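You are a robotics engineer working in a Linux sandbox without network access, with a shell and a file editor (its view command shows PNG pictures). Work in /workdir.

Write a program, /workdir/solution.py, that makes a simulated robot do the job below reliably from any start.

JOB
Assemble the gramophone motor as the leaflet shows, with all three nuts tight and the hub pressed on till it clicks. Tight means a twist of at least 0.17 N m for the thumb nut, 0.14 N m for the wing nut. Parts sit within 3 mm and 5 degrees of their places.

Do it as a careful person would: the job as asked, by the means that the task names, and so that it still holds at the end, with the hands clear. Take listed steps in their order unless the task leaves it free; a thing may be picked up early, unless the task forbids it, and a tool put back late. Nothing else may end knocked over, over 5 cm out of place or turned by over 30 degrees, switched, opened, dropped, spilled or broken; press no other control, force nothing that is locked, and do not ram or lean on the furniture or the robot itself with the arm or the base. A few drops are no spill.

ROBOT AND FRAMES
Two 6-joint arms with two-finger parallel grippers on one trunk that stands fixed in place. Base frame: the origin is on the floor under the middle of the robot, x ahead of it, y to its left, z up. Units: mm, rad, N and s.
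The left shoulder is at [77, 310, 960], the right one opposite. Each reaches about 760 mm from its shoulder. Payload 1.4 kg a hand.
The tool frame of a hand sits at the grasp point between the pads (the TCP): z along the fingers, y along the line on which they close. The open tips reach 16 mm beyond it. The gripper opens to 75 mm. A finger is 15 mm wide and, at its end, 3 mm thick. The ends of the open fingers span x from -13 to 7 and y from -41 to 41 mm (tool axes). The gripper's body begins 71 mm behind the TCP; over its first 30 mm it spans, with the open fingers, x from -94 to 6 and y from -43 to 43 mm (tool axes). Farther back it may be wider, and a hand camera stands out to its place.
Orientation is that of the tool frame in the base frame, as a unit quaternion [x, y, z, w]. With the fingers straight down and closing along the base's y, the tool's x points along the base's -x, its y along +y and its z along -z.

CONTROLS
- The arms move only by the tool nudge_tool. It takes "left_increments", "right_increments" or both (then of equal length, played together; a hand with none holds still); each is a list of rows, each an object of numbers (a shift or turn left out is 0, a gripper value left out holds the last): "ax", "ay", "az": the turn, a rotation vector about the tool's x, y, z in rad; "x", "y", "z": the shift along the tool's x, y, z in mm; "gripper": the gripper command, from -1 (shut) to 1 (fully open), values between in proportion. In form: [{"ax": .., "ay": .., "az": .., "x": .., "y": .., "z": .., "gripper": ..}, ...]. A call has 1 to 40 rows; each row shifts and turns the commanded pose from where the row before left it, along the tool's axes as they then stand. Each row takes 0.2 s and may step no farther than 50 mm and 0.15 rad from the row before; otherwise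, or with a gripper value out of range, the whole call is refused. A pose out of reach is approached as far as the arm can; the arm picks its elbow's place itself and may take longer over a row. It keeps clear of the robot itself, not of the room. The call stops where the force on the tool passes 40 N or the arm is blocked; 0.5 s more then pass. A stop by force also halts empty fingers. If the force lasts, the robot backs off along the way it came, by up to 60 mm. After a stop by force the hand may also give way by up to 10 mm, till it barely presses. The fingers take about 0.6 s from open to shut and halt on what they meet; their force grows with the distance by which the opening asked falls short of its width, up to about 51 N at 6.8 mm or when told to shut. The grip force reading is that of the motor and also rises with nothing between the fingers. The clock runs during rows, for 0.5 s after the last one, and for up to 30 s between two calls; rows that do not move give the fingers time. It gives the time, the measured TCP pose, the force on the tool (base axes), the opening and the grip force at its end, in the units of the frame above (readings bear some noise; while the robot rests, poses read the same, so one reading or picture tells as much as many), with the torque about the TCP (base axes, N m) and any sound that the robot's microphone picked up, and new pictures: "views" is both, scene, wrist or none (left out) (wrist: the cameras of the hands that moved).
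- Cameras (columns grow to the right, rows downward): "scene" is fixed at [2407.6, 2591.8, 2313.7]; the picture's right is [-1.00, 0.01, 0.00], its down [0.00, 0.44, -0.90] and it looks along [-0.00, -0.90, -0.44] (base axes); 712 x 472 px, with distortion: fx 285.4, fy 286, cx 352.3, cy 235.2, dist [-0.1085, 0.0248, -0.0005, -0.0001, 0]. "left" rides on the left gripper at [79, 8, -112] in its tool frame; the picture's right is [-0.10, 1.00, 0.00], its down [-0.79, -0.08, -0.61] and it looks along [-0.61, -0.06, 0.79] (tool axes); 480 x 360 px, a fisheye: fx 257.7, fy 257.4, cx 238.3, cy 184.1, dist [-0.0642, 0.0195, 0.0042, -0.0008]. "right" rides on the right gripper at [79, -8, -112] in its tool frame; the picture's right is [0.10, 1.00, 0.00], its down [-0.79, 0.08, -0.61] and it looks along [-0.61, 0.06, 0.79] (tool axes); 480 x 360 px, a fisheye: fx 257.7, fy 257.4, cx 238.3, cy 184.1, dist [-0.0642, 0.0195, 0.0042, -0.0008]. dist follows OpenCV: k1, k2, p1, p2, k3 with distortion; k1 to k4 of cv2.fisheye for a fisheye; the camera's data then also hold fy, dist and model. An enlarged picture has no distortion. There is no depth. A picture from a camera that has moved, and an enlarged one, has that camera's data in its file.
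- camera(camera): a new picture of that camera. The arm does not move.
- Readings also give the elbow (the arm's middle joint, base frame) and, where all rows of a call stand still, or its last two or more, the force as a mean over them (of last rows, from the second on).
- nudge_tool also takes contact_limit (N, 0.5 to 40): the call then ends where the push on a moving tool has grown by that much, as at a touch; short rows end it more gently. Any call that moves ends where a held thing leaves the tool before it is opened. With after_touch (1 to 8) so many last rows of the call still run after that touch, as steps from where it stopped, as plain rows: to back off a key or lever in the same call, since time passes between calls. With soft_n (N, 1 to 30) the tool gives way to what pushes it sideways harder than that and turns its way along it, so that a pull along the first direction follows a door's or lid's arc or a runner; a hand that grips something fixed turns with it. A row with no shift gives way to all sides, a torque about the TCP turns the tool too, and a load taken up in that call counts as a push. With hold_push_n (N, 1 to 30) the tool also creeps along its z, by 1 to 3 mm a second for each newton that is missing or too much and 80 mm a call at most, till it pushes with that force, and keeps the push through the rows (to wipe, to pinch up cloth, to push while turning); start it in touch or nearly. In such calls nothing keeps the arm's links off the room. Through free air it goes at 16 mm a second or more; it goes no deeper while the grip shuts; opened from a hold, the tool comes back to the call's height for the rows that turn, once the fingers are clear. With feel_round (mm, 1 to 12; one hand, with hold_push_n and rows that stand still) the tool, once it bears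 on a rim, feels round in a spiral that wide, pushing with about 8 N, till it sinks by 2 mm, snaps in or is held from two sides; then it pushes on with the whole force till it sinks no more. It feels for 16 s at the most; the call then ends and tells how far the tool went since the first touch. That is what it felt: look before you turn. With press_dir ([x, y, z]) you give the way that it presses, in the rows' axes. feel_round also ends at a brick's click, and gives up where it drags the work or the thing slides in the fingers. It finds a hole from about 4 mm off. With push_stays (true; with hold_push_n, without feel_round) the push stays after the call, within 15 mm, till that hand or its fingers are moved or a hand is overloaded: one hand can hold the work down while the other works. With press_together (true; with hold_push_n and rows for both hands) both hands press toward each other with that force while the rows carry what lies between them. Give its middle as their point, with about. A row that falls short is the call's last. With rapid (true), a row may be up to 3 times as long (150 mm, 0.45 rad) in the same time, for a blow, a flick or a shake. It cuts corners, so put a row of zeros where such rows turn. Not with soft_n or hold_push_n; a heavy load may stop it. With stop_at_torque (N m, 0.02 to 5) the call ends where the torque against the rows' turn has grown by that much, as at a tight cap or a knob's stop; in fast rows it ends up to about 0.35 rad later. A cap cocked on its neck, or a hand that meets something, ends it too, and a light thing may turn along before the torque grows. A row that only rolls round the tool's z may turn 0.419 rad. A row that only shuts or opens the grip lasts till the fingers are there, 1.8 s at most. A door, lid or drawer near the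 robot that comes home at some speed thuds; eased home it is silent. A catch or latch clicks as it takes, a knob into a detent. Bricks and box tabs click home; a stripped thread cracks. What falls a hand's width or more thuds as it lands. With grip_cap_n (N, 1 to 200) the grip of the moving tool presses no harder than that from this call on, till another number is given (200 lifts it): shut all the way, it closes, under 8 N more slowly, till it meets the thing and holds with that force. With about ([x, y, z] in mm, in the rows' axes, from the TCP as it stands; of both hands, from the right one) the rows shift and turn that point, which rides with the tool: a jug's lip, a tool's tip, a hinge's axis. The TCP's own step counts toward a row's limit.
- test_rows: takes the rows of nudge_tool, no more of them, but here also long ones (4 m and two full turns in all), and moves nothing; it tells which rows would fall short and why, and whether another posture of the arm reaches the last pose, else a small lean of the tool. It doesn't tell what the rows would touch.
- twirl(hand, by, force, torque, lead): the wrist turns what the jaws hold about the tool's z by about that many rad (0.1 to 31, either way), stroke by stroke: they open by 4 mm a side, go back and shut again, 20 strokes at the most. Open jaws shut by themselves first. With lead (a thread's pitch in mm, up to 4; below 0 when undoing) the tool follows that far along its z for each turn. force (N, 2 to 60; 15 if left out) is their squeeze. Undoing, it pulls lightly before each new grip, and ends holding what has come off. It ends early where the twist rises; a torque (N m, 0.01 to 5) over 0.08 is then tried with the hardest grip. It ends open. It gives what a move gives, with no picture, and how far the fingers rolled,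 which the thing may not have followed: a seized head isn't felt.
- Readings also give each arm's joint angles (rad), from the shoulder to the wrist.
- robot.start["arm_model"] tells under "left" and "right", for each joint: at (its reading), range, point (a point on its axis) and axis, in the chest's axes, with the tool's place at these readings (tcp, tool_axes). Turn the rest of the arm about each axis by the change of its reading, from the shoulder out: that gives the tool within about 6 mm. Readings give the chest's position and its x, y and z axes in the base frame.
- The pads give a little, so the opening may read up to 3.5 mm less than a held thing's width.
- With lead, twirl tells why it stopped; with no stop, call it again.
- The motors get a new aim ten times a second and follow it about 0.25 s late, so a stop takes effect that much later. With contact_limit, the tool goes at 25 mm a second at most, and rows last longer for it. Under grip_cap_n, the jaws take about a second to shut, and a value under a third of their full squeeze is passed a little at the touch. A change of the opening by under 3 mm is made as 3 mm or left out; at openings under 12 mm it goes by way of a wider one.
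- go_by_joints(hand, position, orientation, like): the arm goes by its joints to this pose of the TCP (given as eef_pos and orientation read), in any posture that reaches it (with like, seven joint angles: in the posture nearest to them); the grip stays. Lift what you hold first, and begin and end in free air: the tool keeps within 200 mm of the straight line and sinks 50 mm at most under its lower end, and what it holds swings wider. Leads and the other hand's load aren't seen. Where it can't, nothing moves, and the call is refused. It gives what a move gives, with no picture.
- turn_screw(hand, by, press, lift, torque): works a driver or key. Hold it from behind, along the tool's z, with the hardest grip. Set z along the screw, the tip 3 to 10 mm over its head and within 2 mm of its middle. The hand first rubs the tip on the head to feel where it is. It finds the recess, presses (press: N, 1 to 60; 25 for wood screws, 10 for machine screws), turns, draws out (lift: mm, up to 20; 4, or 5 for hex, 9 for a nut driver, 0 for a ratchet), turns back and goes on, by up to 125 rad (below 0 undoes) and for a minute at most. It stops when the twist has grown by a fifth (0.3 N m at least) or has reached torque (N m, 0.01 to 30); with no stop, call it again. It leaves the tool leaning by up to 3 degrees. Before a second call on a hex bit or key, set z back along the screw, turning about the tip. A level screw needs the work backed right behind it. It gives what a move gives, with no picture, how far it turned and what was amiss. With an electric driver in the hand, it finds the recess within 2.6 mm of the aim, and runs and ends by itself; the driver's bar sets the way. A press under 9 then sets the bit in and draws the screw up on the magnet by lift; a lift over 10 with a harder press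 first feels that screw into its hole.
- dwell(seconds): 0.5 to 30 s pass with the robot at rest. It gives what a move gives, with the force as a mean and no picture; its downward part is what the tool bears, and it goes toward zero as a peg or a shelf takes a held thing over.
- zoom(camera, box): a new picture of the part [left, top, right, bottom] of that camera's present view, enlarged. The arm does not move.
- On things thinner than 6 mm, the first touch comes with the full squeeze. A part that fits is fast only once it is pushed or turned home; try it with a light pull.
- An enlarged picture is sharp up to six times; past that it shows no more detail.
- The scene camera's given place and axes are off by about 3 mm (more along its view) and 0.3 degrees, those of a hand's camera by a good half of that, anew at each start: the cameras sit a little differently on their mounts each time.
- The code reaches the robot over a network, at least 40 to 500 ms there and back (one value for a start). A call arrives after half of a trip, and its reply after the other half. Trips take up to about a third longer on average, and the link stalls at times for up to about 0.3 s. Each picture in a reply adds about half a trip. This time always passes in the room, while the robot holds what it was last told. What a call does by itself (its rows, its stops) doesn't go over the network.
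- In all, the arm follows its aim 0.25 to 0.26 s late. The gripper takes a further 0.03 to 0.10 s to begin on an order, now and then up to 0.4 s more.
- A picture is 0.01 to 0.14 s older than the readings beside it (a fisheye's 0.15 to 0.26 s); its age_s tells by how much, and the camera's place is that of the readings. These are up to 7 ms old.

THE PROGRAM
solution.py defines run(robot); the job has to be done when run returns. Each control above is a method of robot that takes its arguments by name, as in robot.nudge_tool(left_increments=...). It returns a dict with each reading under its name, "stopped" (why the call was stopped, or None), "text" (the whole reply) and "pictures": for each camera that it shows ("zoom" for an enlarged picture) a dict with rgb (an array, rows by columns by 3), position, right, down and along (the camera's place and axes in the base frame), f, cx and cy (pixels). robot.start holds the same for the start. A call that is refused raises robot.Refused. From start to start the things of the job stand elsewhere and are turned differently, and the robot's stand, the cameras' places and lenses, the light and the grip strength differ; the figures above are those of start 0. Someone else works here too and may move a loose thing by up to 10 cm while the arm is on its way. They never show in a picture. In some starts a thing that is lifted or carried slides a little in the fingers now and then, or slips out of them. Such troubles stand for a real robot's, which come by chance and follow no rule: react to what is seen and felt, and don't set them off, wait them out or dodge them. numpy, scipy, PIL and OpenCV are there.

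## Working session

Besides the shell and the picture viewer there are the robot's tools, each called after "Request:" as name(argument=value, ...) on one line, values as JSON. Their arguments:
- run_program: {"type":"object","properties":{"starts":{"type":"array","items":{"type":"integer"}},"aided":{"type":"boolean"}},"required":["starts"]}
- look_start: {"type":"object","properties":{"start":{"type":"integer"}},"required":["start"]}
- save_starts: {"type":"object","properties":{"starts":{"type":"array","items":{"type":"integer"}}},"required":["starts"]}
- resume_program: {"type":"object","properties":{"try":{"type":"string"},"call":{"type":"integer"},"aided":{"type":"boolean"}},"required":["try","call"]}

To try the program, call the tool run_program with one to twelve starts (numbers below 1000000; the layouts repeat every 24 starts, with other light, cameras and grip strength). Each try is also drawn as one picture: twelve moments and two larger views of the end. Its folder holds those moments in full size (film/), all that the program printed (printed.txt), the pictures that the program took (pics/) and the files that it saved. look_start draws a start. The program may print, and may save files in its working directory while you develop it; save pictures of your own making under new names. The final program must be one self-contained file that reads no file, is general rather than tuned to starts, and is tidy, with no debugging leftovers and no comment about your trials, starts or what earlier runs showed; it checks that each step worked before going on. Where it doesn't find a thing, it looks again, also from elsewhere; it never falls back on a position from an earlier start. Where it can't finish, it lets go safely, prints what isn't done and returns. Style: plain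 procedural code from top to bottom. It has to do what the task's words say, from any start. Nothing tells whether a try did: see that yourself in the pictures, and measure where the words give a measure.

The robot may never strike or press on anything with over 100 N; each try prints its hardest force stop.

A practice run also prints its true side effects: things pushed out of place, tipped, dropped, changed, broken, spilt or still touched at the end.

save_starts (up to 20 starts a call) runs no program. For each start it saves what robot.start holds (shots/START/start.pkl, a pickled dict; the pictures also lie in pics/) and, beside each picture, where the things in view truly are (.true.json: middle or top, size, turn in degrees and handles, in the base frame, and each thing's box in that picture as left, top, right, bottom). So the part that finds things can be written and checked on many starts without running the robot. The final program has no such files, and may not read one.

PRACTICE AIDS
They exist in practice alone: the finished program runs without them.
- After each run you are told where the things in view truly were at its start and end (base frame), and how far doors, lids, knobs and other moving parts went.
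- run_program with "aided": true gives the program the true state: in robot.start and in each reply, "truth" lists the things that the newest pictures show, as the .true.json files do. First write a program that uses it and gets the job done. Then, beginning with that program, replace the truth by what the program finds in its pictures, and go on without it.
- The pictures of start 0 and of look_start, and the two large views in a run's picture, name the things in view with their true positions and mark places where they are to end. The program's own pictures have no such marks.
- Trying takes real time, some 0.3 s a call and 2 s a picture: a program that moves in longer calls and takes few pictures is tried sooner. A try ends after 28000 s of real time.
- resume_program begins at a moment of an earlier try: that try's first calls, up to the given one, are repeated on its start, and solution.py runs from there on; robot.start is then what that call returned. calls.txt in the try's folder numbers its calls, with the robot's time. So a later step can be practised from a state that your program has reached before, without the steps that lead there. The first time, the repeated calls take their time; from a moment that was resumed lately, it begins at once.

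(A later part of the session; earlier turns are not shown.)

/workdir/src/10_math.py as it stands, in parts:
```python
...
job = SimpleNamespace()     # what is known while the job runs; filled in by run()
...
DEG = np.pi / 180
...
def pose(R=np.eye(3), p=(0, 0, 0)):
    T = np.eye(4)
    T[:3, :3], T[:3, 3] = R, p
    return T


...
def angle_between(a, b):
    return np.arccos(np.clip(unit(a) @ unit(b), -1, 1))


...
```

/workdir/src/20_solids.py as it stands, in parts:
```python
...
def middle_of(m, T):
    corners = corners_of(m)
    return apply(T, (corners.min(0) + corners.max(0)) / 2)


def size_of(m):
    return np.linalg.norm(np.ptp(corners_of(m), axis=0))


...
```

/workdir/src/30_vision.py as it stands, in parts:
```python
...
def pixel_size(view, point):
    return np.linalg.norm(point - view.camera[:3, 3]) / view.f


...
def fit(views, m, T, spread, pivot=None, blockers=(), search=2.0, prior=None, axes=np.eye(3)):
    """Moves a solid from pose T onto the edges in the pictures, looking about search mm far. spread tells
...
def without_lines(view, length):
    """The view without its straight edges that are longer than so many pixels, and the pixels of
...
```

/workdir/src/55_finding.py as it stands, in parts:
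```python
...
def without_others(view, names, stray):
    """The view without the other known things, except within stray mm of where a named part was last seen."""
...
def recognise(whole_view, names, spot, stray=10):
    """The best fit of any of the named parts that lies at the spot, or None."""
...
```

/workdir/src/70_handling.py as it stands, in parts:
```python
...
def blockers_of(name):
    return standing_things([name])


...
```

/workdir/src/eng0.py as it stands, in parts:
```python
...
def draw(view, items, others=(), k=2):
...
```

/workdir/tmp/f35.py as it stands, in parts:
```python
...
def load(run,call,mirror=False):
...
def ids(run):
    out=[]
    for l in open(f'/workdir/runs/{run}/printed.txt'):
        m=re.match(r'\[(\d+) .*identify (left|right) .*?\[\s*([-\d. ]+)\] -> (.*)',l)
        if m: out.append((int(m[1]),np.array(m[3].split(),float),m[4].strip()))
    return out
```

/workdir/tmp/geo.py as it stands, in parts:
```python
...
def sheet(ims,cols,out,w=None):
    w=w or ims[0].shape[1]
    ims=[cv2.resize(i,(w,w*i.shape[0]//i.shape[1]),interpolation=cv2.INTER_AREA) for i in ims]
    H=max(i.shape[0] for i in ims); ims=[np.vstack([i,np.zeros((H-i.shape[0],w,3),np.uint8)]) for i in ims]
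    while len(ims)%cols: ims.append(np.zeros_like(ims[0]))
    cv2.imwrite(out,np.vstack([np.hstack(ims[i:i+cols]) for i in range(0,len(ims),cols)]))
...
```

View /workdir/tmp/m.jpg

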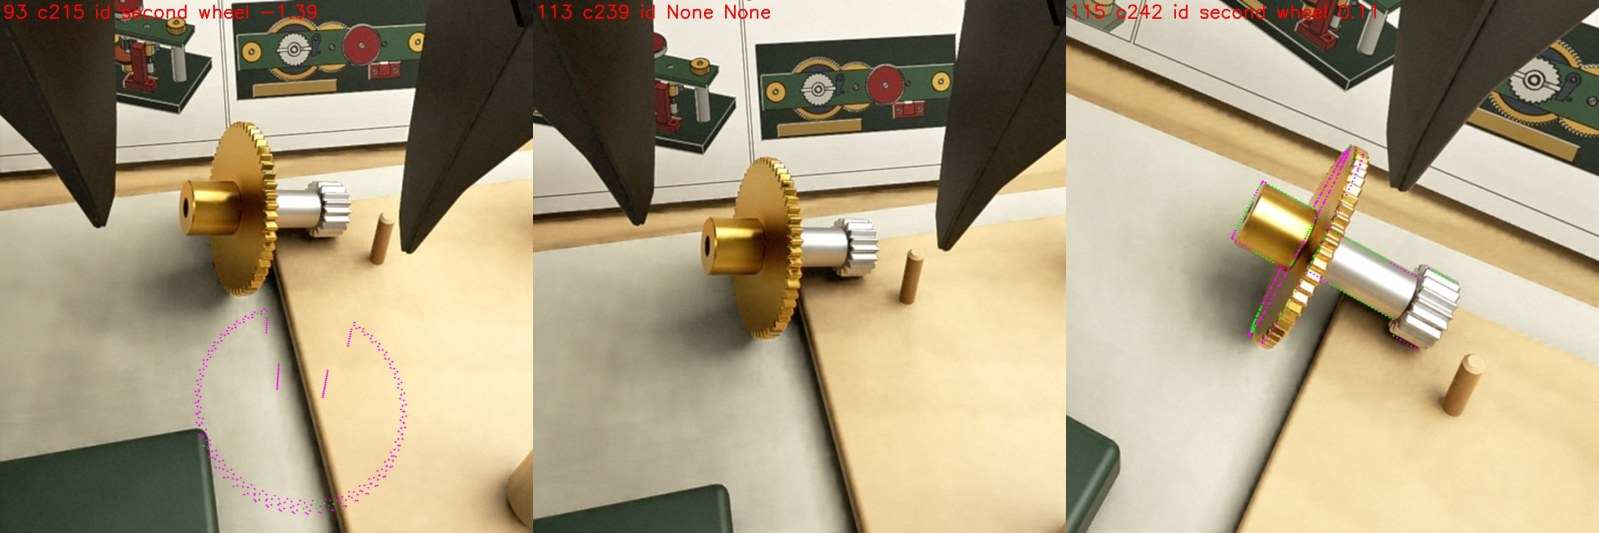

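```bash
cd /workdir && cat src/30_vision.py && grep -n "second wheel" -A8 src/25_things.py | head -40; grep -n "def gear" -A14 src/20_solids.py src/25_things.py
```

```text
# ---------------------------------------------------------------- fitting solids to pictures

def make_view(rgb, f, centre, camera):
    """A pinhole picture with its colour gradients; camera is the camera's pose."""
    smooth = cv2.GaussianBlur(rgb.astype(np.float32), (0, 0), 1.0)
    gradient = np.dstack([cv2.Sobel(smooth, -1, dx, 1 - dx, scale=0.125) for dx in (1, 0)])
    faint = 1.5 + 2.5 * np.median(np.linalg.norm(gradient, axis=2))
    return SimpleNamespace(rgb=rgb, smooth=smooth, gx=gradient[..., :3].copy(), gy=gradient[..., 3:].copy(),
                           keep=np.ones(rgb.shape[:2], np.float32), faint=faint, f=f,
                           centre=np.array(centre, float), camera=camera, blockers=[])


def project(view, points):
    q = apply(inv(view.camera), points)
    return view.f * q[..., :2] / np.maximum(q[..., 2:], 1.0) + view.centre


def ray_through(view, pixel):
    flat = (np.asarray(pixel) - view.centre) / view.f
    return unit(flat @ view.camera[:3, :2].T + view.camera[:3, 2])


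def on_level(view, pixel, level):
    """Where the line of sight through a pixel comes down to a level."""
    eye, ray = view.camera[:3, 3], ray_through(view, pixel)
    return eye + ray * (level - eye[2]) / np.minimum(ray[..., 2:], -0.01)


def pixel_size(view, point):
    return np.linalg.norm(point - view.camera[:3, 3]) / view.f


def behind(view, m, T, points):
    return hidden(m, apply(inv(T), view.camera[:3, 3]), apply(inv(T), points))


def in_sight(view, points, blockers=()):
    pixels = project(view, points)
    seen = ((pixels > 3) & (pixels < np.array(view.rgb.shape[1::-1]) - 4)).all(1)
    seen &= apply(inv(view.camera), points)[:, 2] > 20
    for m, T in list(view.blockers) + list(blockers):
        seen[seen] = ~behind(view, m, T, points[seen])
    return seen


def own_outline(m, eye, spacing):
    """The edge samples of a solid that show from the eye, with round flanks moved to their limbs."""
    edges = m.edges[::max(1, int(spacing / SAMPLE))].copy()
    rays = eye - edges[:, POINT]
    faces = ((rays * edges[:, FACE_A]).sum(1) > 0).astype(int) + ((rays * edges[:, FACE_B]).sum(1) > 0)
    edges[:, CREASE] = np.where(edges[:, LIMB] != 0, 1, np.choose(faces, [0, 1, edges[:, CREASE]]))
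    edges, rays = edges[edges[:, CREASE] > 0], rays[edges[:, CREASE] > 0] * [1, 1, 0]
    radius, far = edges[:, LIMB:LIMB + 1], np.linalg.norm(rays, axis=1)[:, None] + 1e-9
    sine = np.minimum(abs(radius) / far, 1)
    edges[:, POINT] += (np.cross(UP, rays) * radius * np.sqrt(1 - sine ** 2) + rays * abs(radius) * sine) / far
    edges = edges[sine[:, 0] < 1]
    return edges[~hidden(m, eye, edges[:, POINT])]


def outline(view, m, T, blockers=(), spacing=3.0):
    """The visible edge samples of a solid at pose T, about spacing pixels apart."""
    size = pixel_size(view, apply(T, m.edges[::20, POINT].mean(0)))
    edges = own_outline(m, apply(inv(T), view.camera[:3, 3]), spacing * size)
    return edges[in_sight(view, apply(T, edges[:, POINT]), blockers)]


def in_picture(view, edges, T):
    """Pixels and normals of edge samples, and how a shift in space moves each along its normal."""
    M = inv(view.camera) @ T
    q, along = apply(M, edges[:, POINT]), edges[:, ALONG] @ M[:3, :3].T
    tangent = along[:, :2] * q[:, 2:] - q[:, :2] * along[:, 2:]
    normals = unit(tangent[:, ::-1] * [-1, 1])
    slope = np.c_[normals, -(normals * q[:, :2]).sum(1) / q[:, 2]] * view.f / q[:, 2:]
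    return view.f * q[:, :2] / q[:, 2:] + view.centre, normals, slope @ view.camera[:3, :3].T


def nearest_edges(view, pixels, normals, brighter, width):
    """For each sample the offset along its normal to the best edge within about width pixels, and
    how clear that edge is, from 0 to 1."""
    reach = int(np.ceil(2.5 * width)) + 1
    steps = np.arange(-reach, reach + 1)
    line = pixels[:, None] + steps[:, None] * normals[:, None]
    grids = [(line + k * normals[:, None, ::-1] * [-1, 1]).astype(np.float32) for k in (-1.0, 1.0)]
    gx, gy = (sum(cv2.remap(g, grid, None, cv2.INTER_LINEAR) for grid in grids) / 2 for g in (view.gx, view.gy))
    across = gx * normals[:, None, :1] + gy * normals[:, None, 1:]
    power = (across ** 2).sum(2)
    clear = power / (power + view.faint ** 2) * (power / ((gx ** 2 + gy ** 2).sum(2) + 1e-6)) ** 4
    clear *= np.where(across.sum(2) * brighter[:, None] < 0, 0.1, 1)
    clear *= cv2.remap(view.keep, line.astype(np.float32), None, cv2.INTER_NEAREST)
    size = np.sqrt(power)
    a, b, c = size[:, :-2], size[:, 1:-1], size[:, 2:]
    peak = (b > a) & (b >= c)
    offsets = steps[1:-1] + peak * 0.5 * (a - c) / np.minimum(a - 2 * b + c, -1e-6)
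    clear = peak * clear[:, 1:-1] * np.exp(-0.5 * (offsets / width) ** 2)
    best = np.arange(len(clear)), clear.argmax(1)
    return offsets[best], clear[best]


def matches(view, edges, T, width):
    pixels, normals, slope = in_picture(view, edges, T)
    brighter = (slope * (edges[:, BRIGHT] @ T[:3, :3].T)).sum(1)
    return (slope, *nearest_edges(view, pixels, normals, brighter, width))


def outline_in_phase(view, m, T, blockers):
    """The outline, with the teeth turned as the picture shows them."""
    phases = tooth_phases(outline(view, m, T, blockers), 8)
    return phases[0] if len(phases) == 1 else max(phases, key=lambda edges: matches(view, edges, T, 1.5)[2].sum())


def fit(views, m, T, spread, pivot=None, blockers=(), search=2.0, prior=None, axes=np.eye(3)):
    """Moves a solid from pose T onto the edges in the pictures, looking about search mm far. spread tells
    how far its shift along the axes and its turn about them, at the pivot, may lie from the prior."""
    prior = T if prior is None else prior
    middle = apply(prior, corners_of(m).mean(0))
    pivot = middle if pivot is None else np.asarray(pivot, float)
    scaled = np.kron(np.eye(2), axes) / spread
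    belief = scaled @ scaled.T
    reaches = search * np.array([1, 1, 0.7, 0.5, 0.35, 0.2, 0.1, 0.1])
    for i, reach in enumerate(reaches):
        if i in (0, 2, 4, 6):
            shown = [outline_in_phase(view, m, T, blockers) for view in views]
        info, pull, found, total = np.zeros((6, 6)), np.zeros(6), 0.0, 0.0
        for view, edges in zip(views, shown):
            if len(edges) == 0:
                continue
            width = np.clip(reach / pixel_size(view, middle), 1.2, 14) if i < 7 else 1.3
            slope, offsets, clear = matches(view, edges, T, width)
            J = np.c_[slope, np.cross(apply(T, edges[:, POINT]) - pivot, slope)]
            weights = clear * edges[:, CREASE] / (width + 0.5) ** 2
            info += J.T @ (J * weights[:, None])
            pull += J.T @ (weights * offsets)
            found, total = found + clear @ edges[:, CREASE], total + edges[:, CREASE].sum()
        step = np.linalg.solve(info + belief, pull - belief @ untwist(T @ inv(prior), pivot))
        T = twist(step, pivot) @ T
    return SimpleNamespace(pose=T, score=found / (total + 10), found=found, total=total, info=info, pivot=pivot)


def thorough_fit(views, m, T, spread, steps, **options):
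    """A fit that is begun again from each of the steps away, as like edges side by side can mislead it."""
    options = {'prior': T, **options}
    best = fit(views, m, T, spread, **options)
    for step in steps:
        for way in (1, -1):
            other = fit(views, m, pose(p=way * np.asarray(step)) @ best.pose, spread, **options)
            if other.score > best.score + 0.005:
                best = other
                break
    return best


def edge_maps(view, shrink):
    """How well an edge of each of twelve directions fits near each pixel of the shrunk picture."""
    small, keep = (cv2.resize(picture, None, fx=1 / shrink, fy=1 / shrink, interpolation=cv2.INTER_AREA)
                   for picture in (view.smooth, view.keep))
    gx, gy = (cv2.Sobel(small, -1, dx, 1 - dx, scale=0.125) for dx in (1, 0))
    whole = (gx ** 2 + gy ** 2).sum(2) + 1e-6
    faint = 5 + 3 * np.sqrt(np.median(whole))
    maps = []
    for angle in np.arange(12) * np.pi / 12:
        power = ((gx * float(np.cos(angle)) + gy * float(np.sin(angle))) ** 2).sum(2)
        clear = (keep > 0.8) * power / (power + faint ** 2) * (power / whole) ** 4
        maps.append(cv2.GaussianBlur(cv2.dilate(clear, np.ones((3, 3))), (0, 0), 0.8))
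    return np.array(maps, np.float32)


def sweep(view, m, poses, reach, grain, blockers=(), rolls=(0,)):
    """Slides the solid over the picture, up to reach mm from each of the poses, in steps of about
    grain mm, and rolls it about the line of sight. Gives the best poses, the very best first."""
    eye, middle = view.camera[:3, 3], middle_of(m, np.eye(4))
    size = pixel_size(view, apply(poses[0], middle))
    shrink = max(1.0, grain / size)
    span = int(reach / size / shrink) + 1
    maps = np.pad(edge_maps(view, shrink), ((0, 0), (span, span + 1), (span, span + 1)))
    windows = np.lib.stride_tricks.sliding_window_view(maps, (2 * span + 1,) * 2, axis=(1, 2))
    results, last = [], np.array(windows.shape[2:0:-1]) - 1
    for unrolled in poses:
        edges = outline(view, m, unrolled, blockers, spacing=2.5 * shrink)
        pitches = edges[:, TOOTH] * np.linalg.norm(edges[:, :2], axis=1)
        phases = tooth_phases(edges[(pitches == 0) | (pitches > 3 * grain)], 3)
        for roll in rolls:
            T = turned(unrolled, rot(roll * unit(apply(unrolled, middle) - eye)), eye)
            pixels, normals, _ = in_picture(view, np.vstack(phases), T)
            u, v = np.clip(np.round((pixels + 0.5) / shrink - 0.5).astype(int), 0, last).T.reshape(2, len(phases), -1)
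            direction = np.round(np.arctan2(normals[:, 1], normals[:, 0]) * 12 / np.pi).astype(int) % 12
            scores = windows[direction.reshape(u.shape), v, u].sum(1).max(0) / (len(phases[0]) + 10)
            results.append((scores.max(), np.unravel_index(scores.argmax(), scores.shape)[::-1], T))
    found = []
    for _, place, T in sorted(results, key=lambda result: -result[0])[:60]:
        here = project(view, apply(T, middle))
        turn = turn_onto(ray_through(view, here), ray_through(view, here + (np.array(place) - span) * shrink))
        found.append(turned(T, turn, eye))
    return found


def without_lines(view, length):
    """The view without its straight edges that are longer than so many pixels, and the pixels of
    the clear edges that are left."""
    dx, dy = ((8 * g).astype(np.int16) for g in (view.gx, view.gy))
    v, u = np.nonzero(cv2.Canny(dx, dy, 6 * view.faint, 12 * view.faint, L2gradient=True))
    gx, gy = view.gx[v, u], view.gy[v, u]
    normals = np.arctan2(2 * (gx * gy).sum(1), (gx * gx - gy * gy).sum(1)) / 2
    straight = np.zeros(view.keep.shape, np.uint8)
    for angle in np.arange(360) * np.pi / 360:
        i = np.flatnonzero(abs(wrap(normals - angle, np.pi)) < 0.12)
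        levels = np.round(u[i] * np.cos(angle) + v[i] * np.sin(angle)).astype(int) + 2000
        votes = np.convolve(np.bincount(levels, minlength=3), [1, 1, 1], 'same')
        i = i[votes[levels] > length * max(abs(np.cos(angle)), abs(np.sin(angle)))]
        straight[v[i], u[i]] = 1
    keep = view.keep * (1 - cv2.dilate(straight, np.ones((7, 7))))
    return SimpleNamespace(**{**vars(view), 'keep': keep}), np.c_[u, v][keep[v, u] > 0]
13:PEGS = {'spindle': (40, -75), 'second wheel': (40, 75), 'governor': (40, -5), 'brake': (-35, -65),
14-        'left pillar': (-40, 60), 'right pillar': (-40, 0)}                       # places on the peg board
15-
16-
17-def make_bed():
18-    m = solid()
19-    add_box(m, -54.6, 54.6, -119.6, 119.6, 0.4, 15.6, dark=True, crease=0)
20-    label = oblong(-52, -38, 0, 100, PLATE_TOP)
21-    for a, b in zip(label, np.roll(label, -1, 0)):
--
161:    for name in ('second wheel', 'governor', 'left pillar', 'right pillar'):
162-        add_rod(m, *PEGS[name], 2.8, 8, 30)
163-    return m
164-
165-
166-def make_bridge_rest():
167-    m = solid()
168-    add_box(m, -5, 5, -75, 75, 0, 10)
169-    for y in (-80, 80):
```

```bash
cd /workdir && cat > tmp/t60.py <<'E'
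exec(open('/workdir/tmp/f35.py').read())
run='055_start198'; n='second wheel'; m=job.things[n].solid; ims=[]
L={c:s for c,s,t in ids(run)}
v=load(run,207); r0=recognise(v,[n],L[207]); print(r0.merit,r0.score,r0.middle)
_c=candidates
def candidates(view,name,middle,any_way,floors):
    cs=_c(view,name,middle,any_way,floors); print('  any',any_way,'middle',middle.round(0))
    for T in cs:
        ro=fit([view], m, T, (10, 10, 8, 0.3, 0.3, 0.3), search=size_of(m) / 25, blockers=blockers_of(n))
        print('    cand',middle_of(m,T).round(0),f'ang {angle_between(T[:3,2],r0.pose[:3,2])/DEG:.0f} rough {ro.score:.2f}')
    return cs
for call in (215,239,242):
    spot=L[call]; v=load(run,call)
    r=fit([v],m,r0.pose,(8,8,8,.15,.15,.2),blockers=blockers_of(n),search=3); print(call,'true fit',round(r.score,2),middle_of(m,r.pose),'spot',spot)
    v2,px=without_lines(without_others(v,[n],10),max(42,job.things[n].longest+12)/pixel_size(v,spot))
    print('   masked',round(fit([v2],m,r.pose,(3,3,3,.1,.1,.3),blockers=blockers_of(n)).score,2))
    v3=SimpleNamespace(**{**vars(v2),'rgb':(v.rgb*(0.4+0.6*v2.keep[...,None])).astype(np.uint8)})
    ims.append(draw(v3,[(m,r.pose)],blockers=blockers_of(n)))
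    q=recognise(v,[n],spot); print(q and (q.merit,q.score,q.middle))
sheet(ims,3,'/workdir/tmp/m.jpg',530)
E
OMP_NUM_THREADS=1 python3 tmp/t60.py
```

```text
0.35599306084148635 0.4561487579398586 [ 120.83 -149.52   26.31]
215 true fit 0.11 [ 123.49 -148.54   23.26] spot [ 120.83 -149.52   26.31]
   masked 0.08
  any False middle [ 131. -152.   15.]
    cand [ 128. -164.   15.] ang 108 rough 0.12
    cand [  91. -158.  -10.] ang 105 rough 0.09
    cand [ 137. -151.   21.] ang 120 rough 0.14
    cand [ 124. -165.   12.] ang 72 rough 0.12
  any True middle [ 131. -152.   15.]
    cand [ 122. -166.   11.] ang 69 rough 0.13
    cand [  97. -149.   -9.] ang 65 rough 0.08
    cand [  94. -157.   -9.] ang 111 rough 0.12
    cand [  94. -157.   -9.] ang 107 rough 0.25
    cand [ 134. -165.   21.] ang 69 rough 0.10
    cand [ 132. -174.   22.] ang 46 rough 0.12
    cand [ 125. -165.   13.] ang 68 rough 0.12
(np.float64(-1.4705422837353157), np.float64(0.10172053735798597), array([  72.59, -150.5 ,   26.16]))
239 true fit 0.39 [ 125.84 -149.83   25.62] spot [ 124.43 -150.87   27.55]
   masked 0.29
  any False middle [ 137. -154.   15.]
    cand [ 129. -163.    9.] ang 106 rough 0.15
    cand [ 101. -154.  -14.] ang 101 rough 0.10
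    cand [ 135. -148.   11.] ang 121 rough 0.13
    cand [ 121. -161.    2.] ang 74 rough 0.11
  any True middle [ 137. -154.   15.]
    cand [ 119. -165.    1.] ang 71 rough 0.11
    cand [ 124. -149.    2.] ang 66 rough 0.14
    cand [ 101. -154.  -14.] ang 110 rough 0.13
    cand [ 101. -154.  -14.] ang 106 rough 0.17
    cand [ 136. -148.   12.] ang 133 rough 0.18
    cand [ 138. -167.   19.] ang 62 rough 0.11
    cand [ 137. -148.   13.] ang 16 rough 0.18
None
242 true fit 0.14 [ 122.23 -149.94   24.34] spot [ 158. -134.    0.]
   masked 0.15
  any False middle [ 147. -136.   15.]
    cand [ 128. -132.    2.] ang 104 rough 0.15
    cand [ 136. -172.    4.] ang 139 rough 0.09
    cand [ 133. -165.    2.] ang 11 rough 0.09
    cand [ 134. -131.    6.] ang 76 rough 0.10
  any True middle [ 147. -136.   15.]
    cand [ 132. -134.    4.] ang 70 rough 0.13
    cand [ 131. -131.    4.] ang 73 rough 0.11
    cand [ 128. -134.    2.] ang 108 rough 0.11
    cand [ 142. -127.   12.] ang 110 rough 0.11
    cand [ 146. -146.   13.] ang 4 rough 0.27
    cand [ 118. -149.   -7.] ang 97 rough 0.22
    cand [ 146. -142.   13.] ang 155 rough 0.16
(np.float64(0.11365335153277517), np.float64(0.27261881488642414), array([ 135.43, -148.85,   24.97]))
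```

View /workdir/tmp/m.jpg

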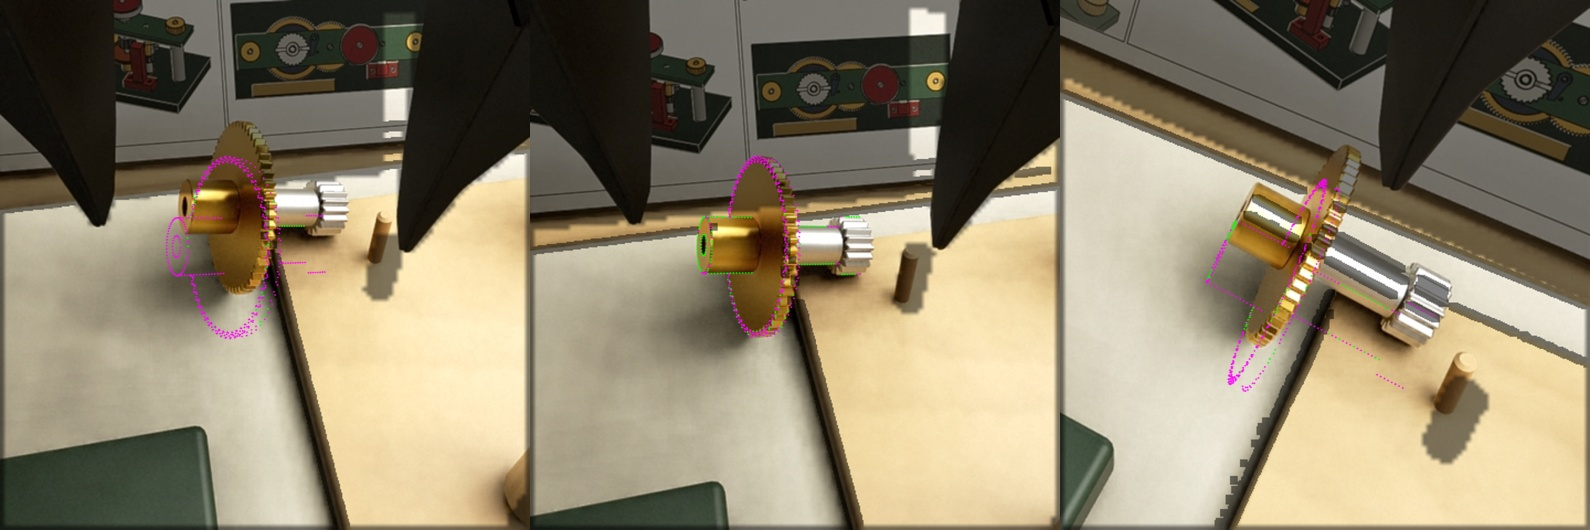

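```bash
cd /workdir && tmp/g 055_start196 136 175 "." 190 | grep -v travel | grep -v "False $" | head -24; echo; tmp/g 055_start194 510 560 "." 190 | grep -v travel | grep -v "False $" | head -24; echo; tmp/g 055_start193 432 471 "." 190 | grep -v travel | grep -v "False $" | grep -v steer | head -30
```

```text
[136] DROP spindle [104. -219. 83.]
[139] FIND spindle [104.47 -218.98 127.63]
[141] ov60 stand peg board True score 0.65 [65.7 -262.2 15.2] head -0 tilt 0 d [-1. 2. -0.] yaw -90.0 tilt 0
[145] ov62 id right -> False (spindle merit -0.93 score 0.17 [90.1 -239.3 50.9] head -4 tilt 4 d [44. -94. -31.] yaw 173.0 tilt 113)
[147] ov63 id right -> False (spindle merit -0.23 score 0.46 [156.6 -173.5 44.6] head -157 tilt 136 d [-23. -159. -25.] yaw 173.0 tilt 113)
[149] ov64 id right -> False (spindle merit -0.04 score 0.18 [119.9 -286.2 56.4] head 7 tilt 47 d [14. -47. -36.] yaw 173.0 tilt 113)
[151] ov65 id right -> False (spindle merit -0.86 score 0.12 [100.7 -209.5 80.2] head -115 tilt 45 d [33. -124. -60.] yaw 173.0 tilt 113)
[153] ov66 id right -> False (spindle merit -1.71 score 0.39 [86.8 -250.2 67.1] head 140 tilt 124 d [47. -83. -47.] yaw 173.0 tilt 113)
[155] ov67 spots [(148, -352), (158, -374), (60, -108), (132, -332), (8, -150)]
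[156] ov68 id right -> True (spindle merit 0.20 score 0.58 [144.1 -335.2 19.3] head 126 tilt 111 d [-10. 2. 1.] yaw 173.0 tilt 113)
[157] ov69 id right -> True (spindle merit 0.24 score 0.65 [144.9 -336. 18.4] head 144 tilt 112 d [-11. 3. 2.] yaw 173.0 tilt 113)
[159] ov71 id right -> False (spindle merit -0.03 score 0.25 [128. -349.2 41.2] head -111 tilt 50 d [6. 16. -21.] yaw 173.0 tilt 113)
[162] ov73 id right -> False (spindle merit -0.90 score 0.29 [136.1 -342.1 40.1] head 169 tilt 136 d [-2. 9. -20.] yaw 173.0 tilt 113)
[164] ov74 spots [(168, -314), (-50, -110), (58, -108)]
[165] ov75 id right -> False (spindle merit -0.30 score 0.16 [-12.7 -161.4 30.4] head 105 tilt 47 d [147. -172. -10.] yaw 173.0 tilt 113)
[166] ov76 id right -> False (spindle merit -0.99 score 0.46 [4.3 -152. 29.9] head 12 tilt 57 d [130. -181. -10.] yaw 173.0 tilt 113)
[168] ov77 spots [(180, -352), (160, -372), (160, -340), (-46, 136), (60, 136), (60, -112), (98, -158), (6, -154)]
[169] ov78 id right -> False (spindle merit -1.43 score 0.38 [132.9 -347.2 35. ] head -124 tilt 54 d [1. 14. -15.] yaw 173.0 tilt 113)
[170] ov79 id right -> False (spindle merit -0.64 score 0.12 [136.1 -341.8 30.8] head 72 tilt 47 d [-2. 9. -11.] yaw 173.0 tilt 113)
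[171] ov80 id right -> False (spindle merit -0.09 score 0.25 [130.7 -343.7 37.7] head -100 tilt 48 d [3. 11. -18.] yaw 173.0 tilt 113)
[174] ov83 id right -> False (spindle merit -0.88 score 0.14 [40.8 -144.9 30.5] head -22 tilt 47 d [93. -188. -10.] yaw 173.0 tilt 113)

[510] DROP pawl [-28. 30. 112.]
[513] FIND pawl [-35.37 27.14 117.42]
[515] ov160 spots [(0, -162), (30, -148), (-46, -122)]
[518] ov163 id right -> False (pawl merit -0.54 score 0.08 [-64.5 -113.9 2. ] head 116 tilt 90 d [20. 144. 19.] yaw -43.0 tilt 0)
[520] ov164 spots [(0, -162), (36, -150), (-46, -122), (-48, 120)]
[526] ov168 spots [(68, 88), (58, 110), (-50, 114), (172, 190), (-4, 334), (18, 334)]
[528] ov170 id left -> False (pawl merit -0.47 score 0.25 [55. 130.9 4.9] head -94 tilt 169 d [-99. -101. 16.] yaw -43.0 tilt 0)
[529] ov171 id left -> False (pawl merit -0.28 score 0.21 [-64.3 101.9 10.1] head -80 tilt 107 d [20. -72. 11.] yaw -43.0 tilt 0)
[530] ov172 id left -> False (pawl merit -0.13 score 0.39 [181. 187.4 -1.5] head 119 tilt 40 d [-225. -157. 23.] yaw -43.0 tilt 0)
[532] ov174 id left -> False (pawl merit -0.39 score 0.24 [22.1 334.4 9.7] head -3 tilt 117 d [-66. -304. 11.] yaw -43.0 tilt 0)
[535] ov175 spots [(-48, -116), (2, -156), (-48, 128)]
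[537] ov176 spots [(2, -162), (38, -150), (-46, -124), (-46, 120)]
[539] ov177 spots [(-48, -122), (2, -160), (44, -130)]
[540] ov178 id right -> False (pawl merit -0.05 score 0.56 [36. -124.5 11.7] head -153 tilt 127 d [-80. 154. 9.] yaw -43.0 tilt 0)
[542] ov179 spots [(-182, 70), (-48, 128), (200, -228), (140, -154)]
[544] ov181 id right -> False (pawl merit -0.65 score 0.20 [181.6 -226.6 -6.4] head -81 tilt 132 d [-226. 257. 27.] yaw -43.0 tilt 0)
[545] ov182 id right -> False (pawl merit -0.31 score 0.21 [118.9 -148.4 5.1] head 175 tilt 10 d [-163. 178. 16.] yaw -43.0 tilt 0)
[547] ov183 spots [(54, -116), (-52, 132), (-52, -116), (-2, -158)]
[551] ov185 spots [(54, 108), (66, -160), (54, 60), (122, 44), (180, 182), (-52, -146)]
[552] ov186 id left -> False (pawl merit -0.93 score 0.17 [44.7 119.1 17.7] head -31 tilt 89 d [-89. -89. 3.] yaw -43.0 tilt 0)
[554] ov188 id left -> False (pawl merit -0.21 score 0.49 [138.1 60.6 13.1] head -107 tilt 45 d [-182. -31. 8.] yaw -43.0 tilt 0)
[558] ov191 spots [(-50, 114), (-140, 396)]
[559] ov192 id left -> False (pawl merit -0.02 score 0.36 [-59.7 111.4 15.9] head -90 tilt 71 d [16. -81. 5.] yaw -43.0 tilt 0)

[432] HEARD thud
[432] DROP right thumb nut [-2. -99. 113.]
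[435] AFTER SLIP right thumb nut True
[435] checkpoint found_right thumb nut
[436] ov147 bed_offset right score 0.61/1269 moved [-0.4 1.4 2.8 -0.2 -0.2 -0.2] 
[437] ov148 HEIGHT right thumb nut None score 0.07 [0.7 -100.1 94. ] head 30 tilt 0 d [4. -35. -83.] yaw -61.0 tilt 90
[439] ov149 bed_offset right score 0.59/966 moved [0.5 -0.3 0.9 0. -0.3 -0.2] 
[440] ov150 HEIGHT right thumb nut None score 0.04 [-0. -100.1 92.4] head 31 tilt 0 d [5. -35. -81.] yaw -61.0 tilt 90
[442] ov151 bed_offset right score 0.59/1207 moved [-1.1 2. 2.3 -0.2 -0.5 -0.2] 
[443] ov152 HEIGHT right thumb nut None score 0.03 [-0.2 -100. 92.2] head 32 tilt 0 d [5. -35. -81.] yaw -61.0 tilt 90
[443] FIND right thumb nut [0. -100. 86.]
[445] ov153 stand peg board True score 0.60 [67.8 -259.4 15.2] head 0 tilt 0 d [-4. -1. -0.] yaw -90.0 tilt 0
[449] ov155 id right -> True (right thumb nut merit 0.27 score 0.48 [-5.4 -120.8 100.6] head 164 tilt 98 d [10. -14. -90.] yaw -61.0 tilt 90)
[453] ov157 id right -> True (right thumb nut merit 0.34 score 0.37 [6.3 -134.9 10.8] head -64 tilt 91 d [-1. -0. 0.] yaw -61.0 tilt 90)
[455] ov158 id right -> True (right thumb nut merit 0.52 score 0.54 [4.7 -135. 13.4] head -73 tilt 92 d [0. -0. -2.] yaw -61.0 tilt 90)
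[455] PLAN right thumb nut NONE [4.7 -135. 13.4] head -73 tilt 92 d [0. -0. -2.] yaw -61.0 tilt 90
[457] ov159 id right -> True (right thumb nut merit 0.50 score 0.52 [5.1 -135.8 16.9] head -69 tilt 91 d [-0. 1. -6.] yaw -61.0 tilt 90)
[457] PLAN right thumb nut NONE [5.1 -135.8 16.9] head -69 tilt 91 d [-0. 1. -6.] yaw -61.0 tilt 90
[457] RAKE right thumb nut [5.1 -135.8 16.9] head -69 tilt 91 d [-0. 1. -6.] yaw -61.0 tilt 90
[457] drag plan ('right', array([-0., -30., 0.]), np.float64(0.47391110532823216), array([0., 0., -1.]), array([-0.62, 0.78, 0. ]))
[459] ov160 id right -> True (right thumb nut merit 0.52 score 0.54 [5.5 -134.3 15.7] head -72 tilt 92 d [-1. -1. -5.] yaw -61.0 tilt 90)
[467] dragged [1.8 -165. 15.7] head -72 tilt 92 d [7. 33. -5.] yaw -6.0 tilt 64
[467] PLAN right thumb nut right cost 4.4 leans 42 -50 from [1.81 -165. 19.23] w23 to SEAT
[469] ov161 id right -> True (right thumb nut merit 0.46 score 0.55 [8.9 -131.1 13.7] head -18 tilt 71 d [0. -1. -3.] yaw -6.0 tilt 64)
[469] took right thumb nut False gap 43.0 grip force 0.1
[469] PLAN right thumb nut NONE [8.9 -131.1 13.7] head 34 tilt 71 d [0. -1. -3.] yaw -6.0 tilt 64
[471] ov162 id right -> True (right thumb nut merit 0.50 score 0.55 [8.8 -130.4 13.3] head 26 tilt 66 d [0. -2. -2.] yaw -6.0 tilt 64)
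[471] PLAN right thumb nut NONE [8.8 -130.4 13.3] head 26 tilt 66 d [0. -2. -2.] yaw -6.0 tilt 64
[471] RAKE right thumb nut [8.8 -130.4 13.3] head 26 tilt 66 d [0. -2. -2.] yaw -6.0 tilt 64
[471] drag plan None
```

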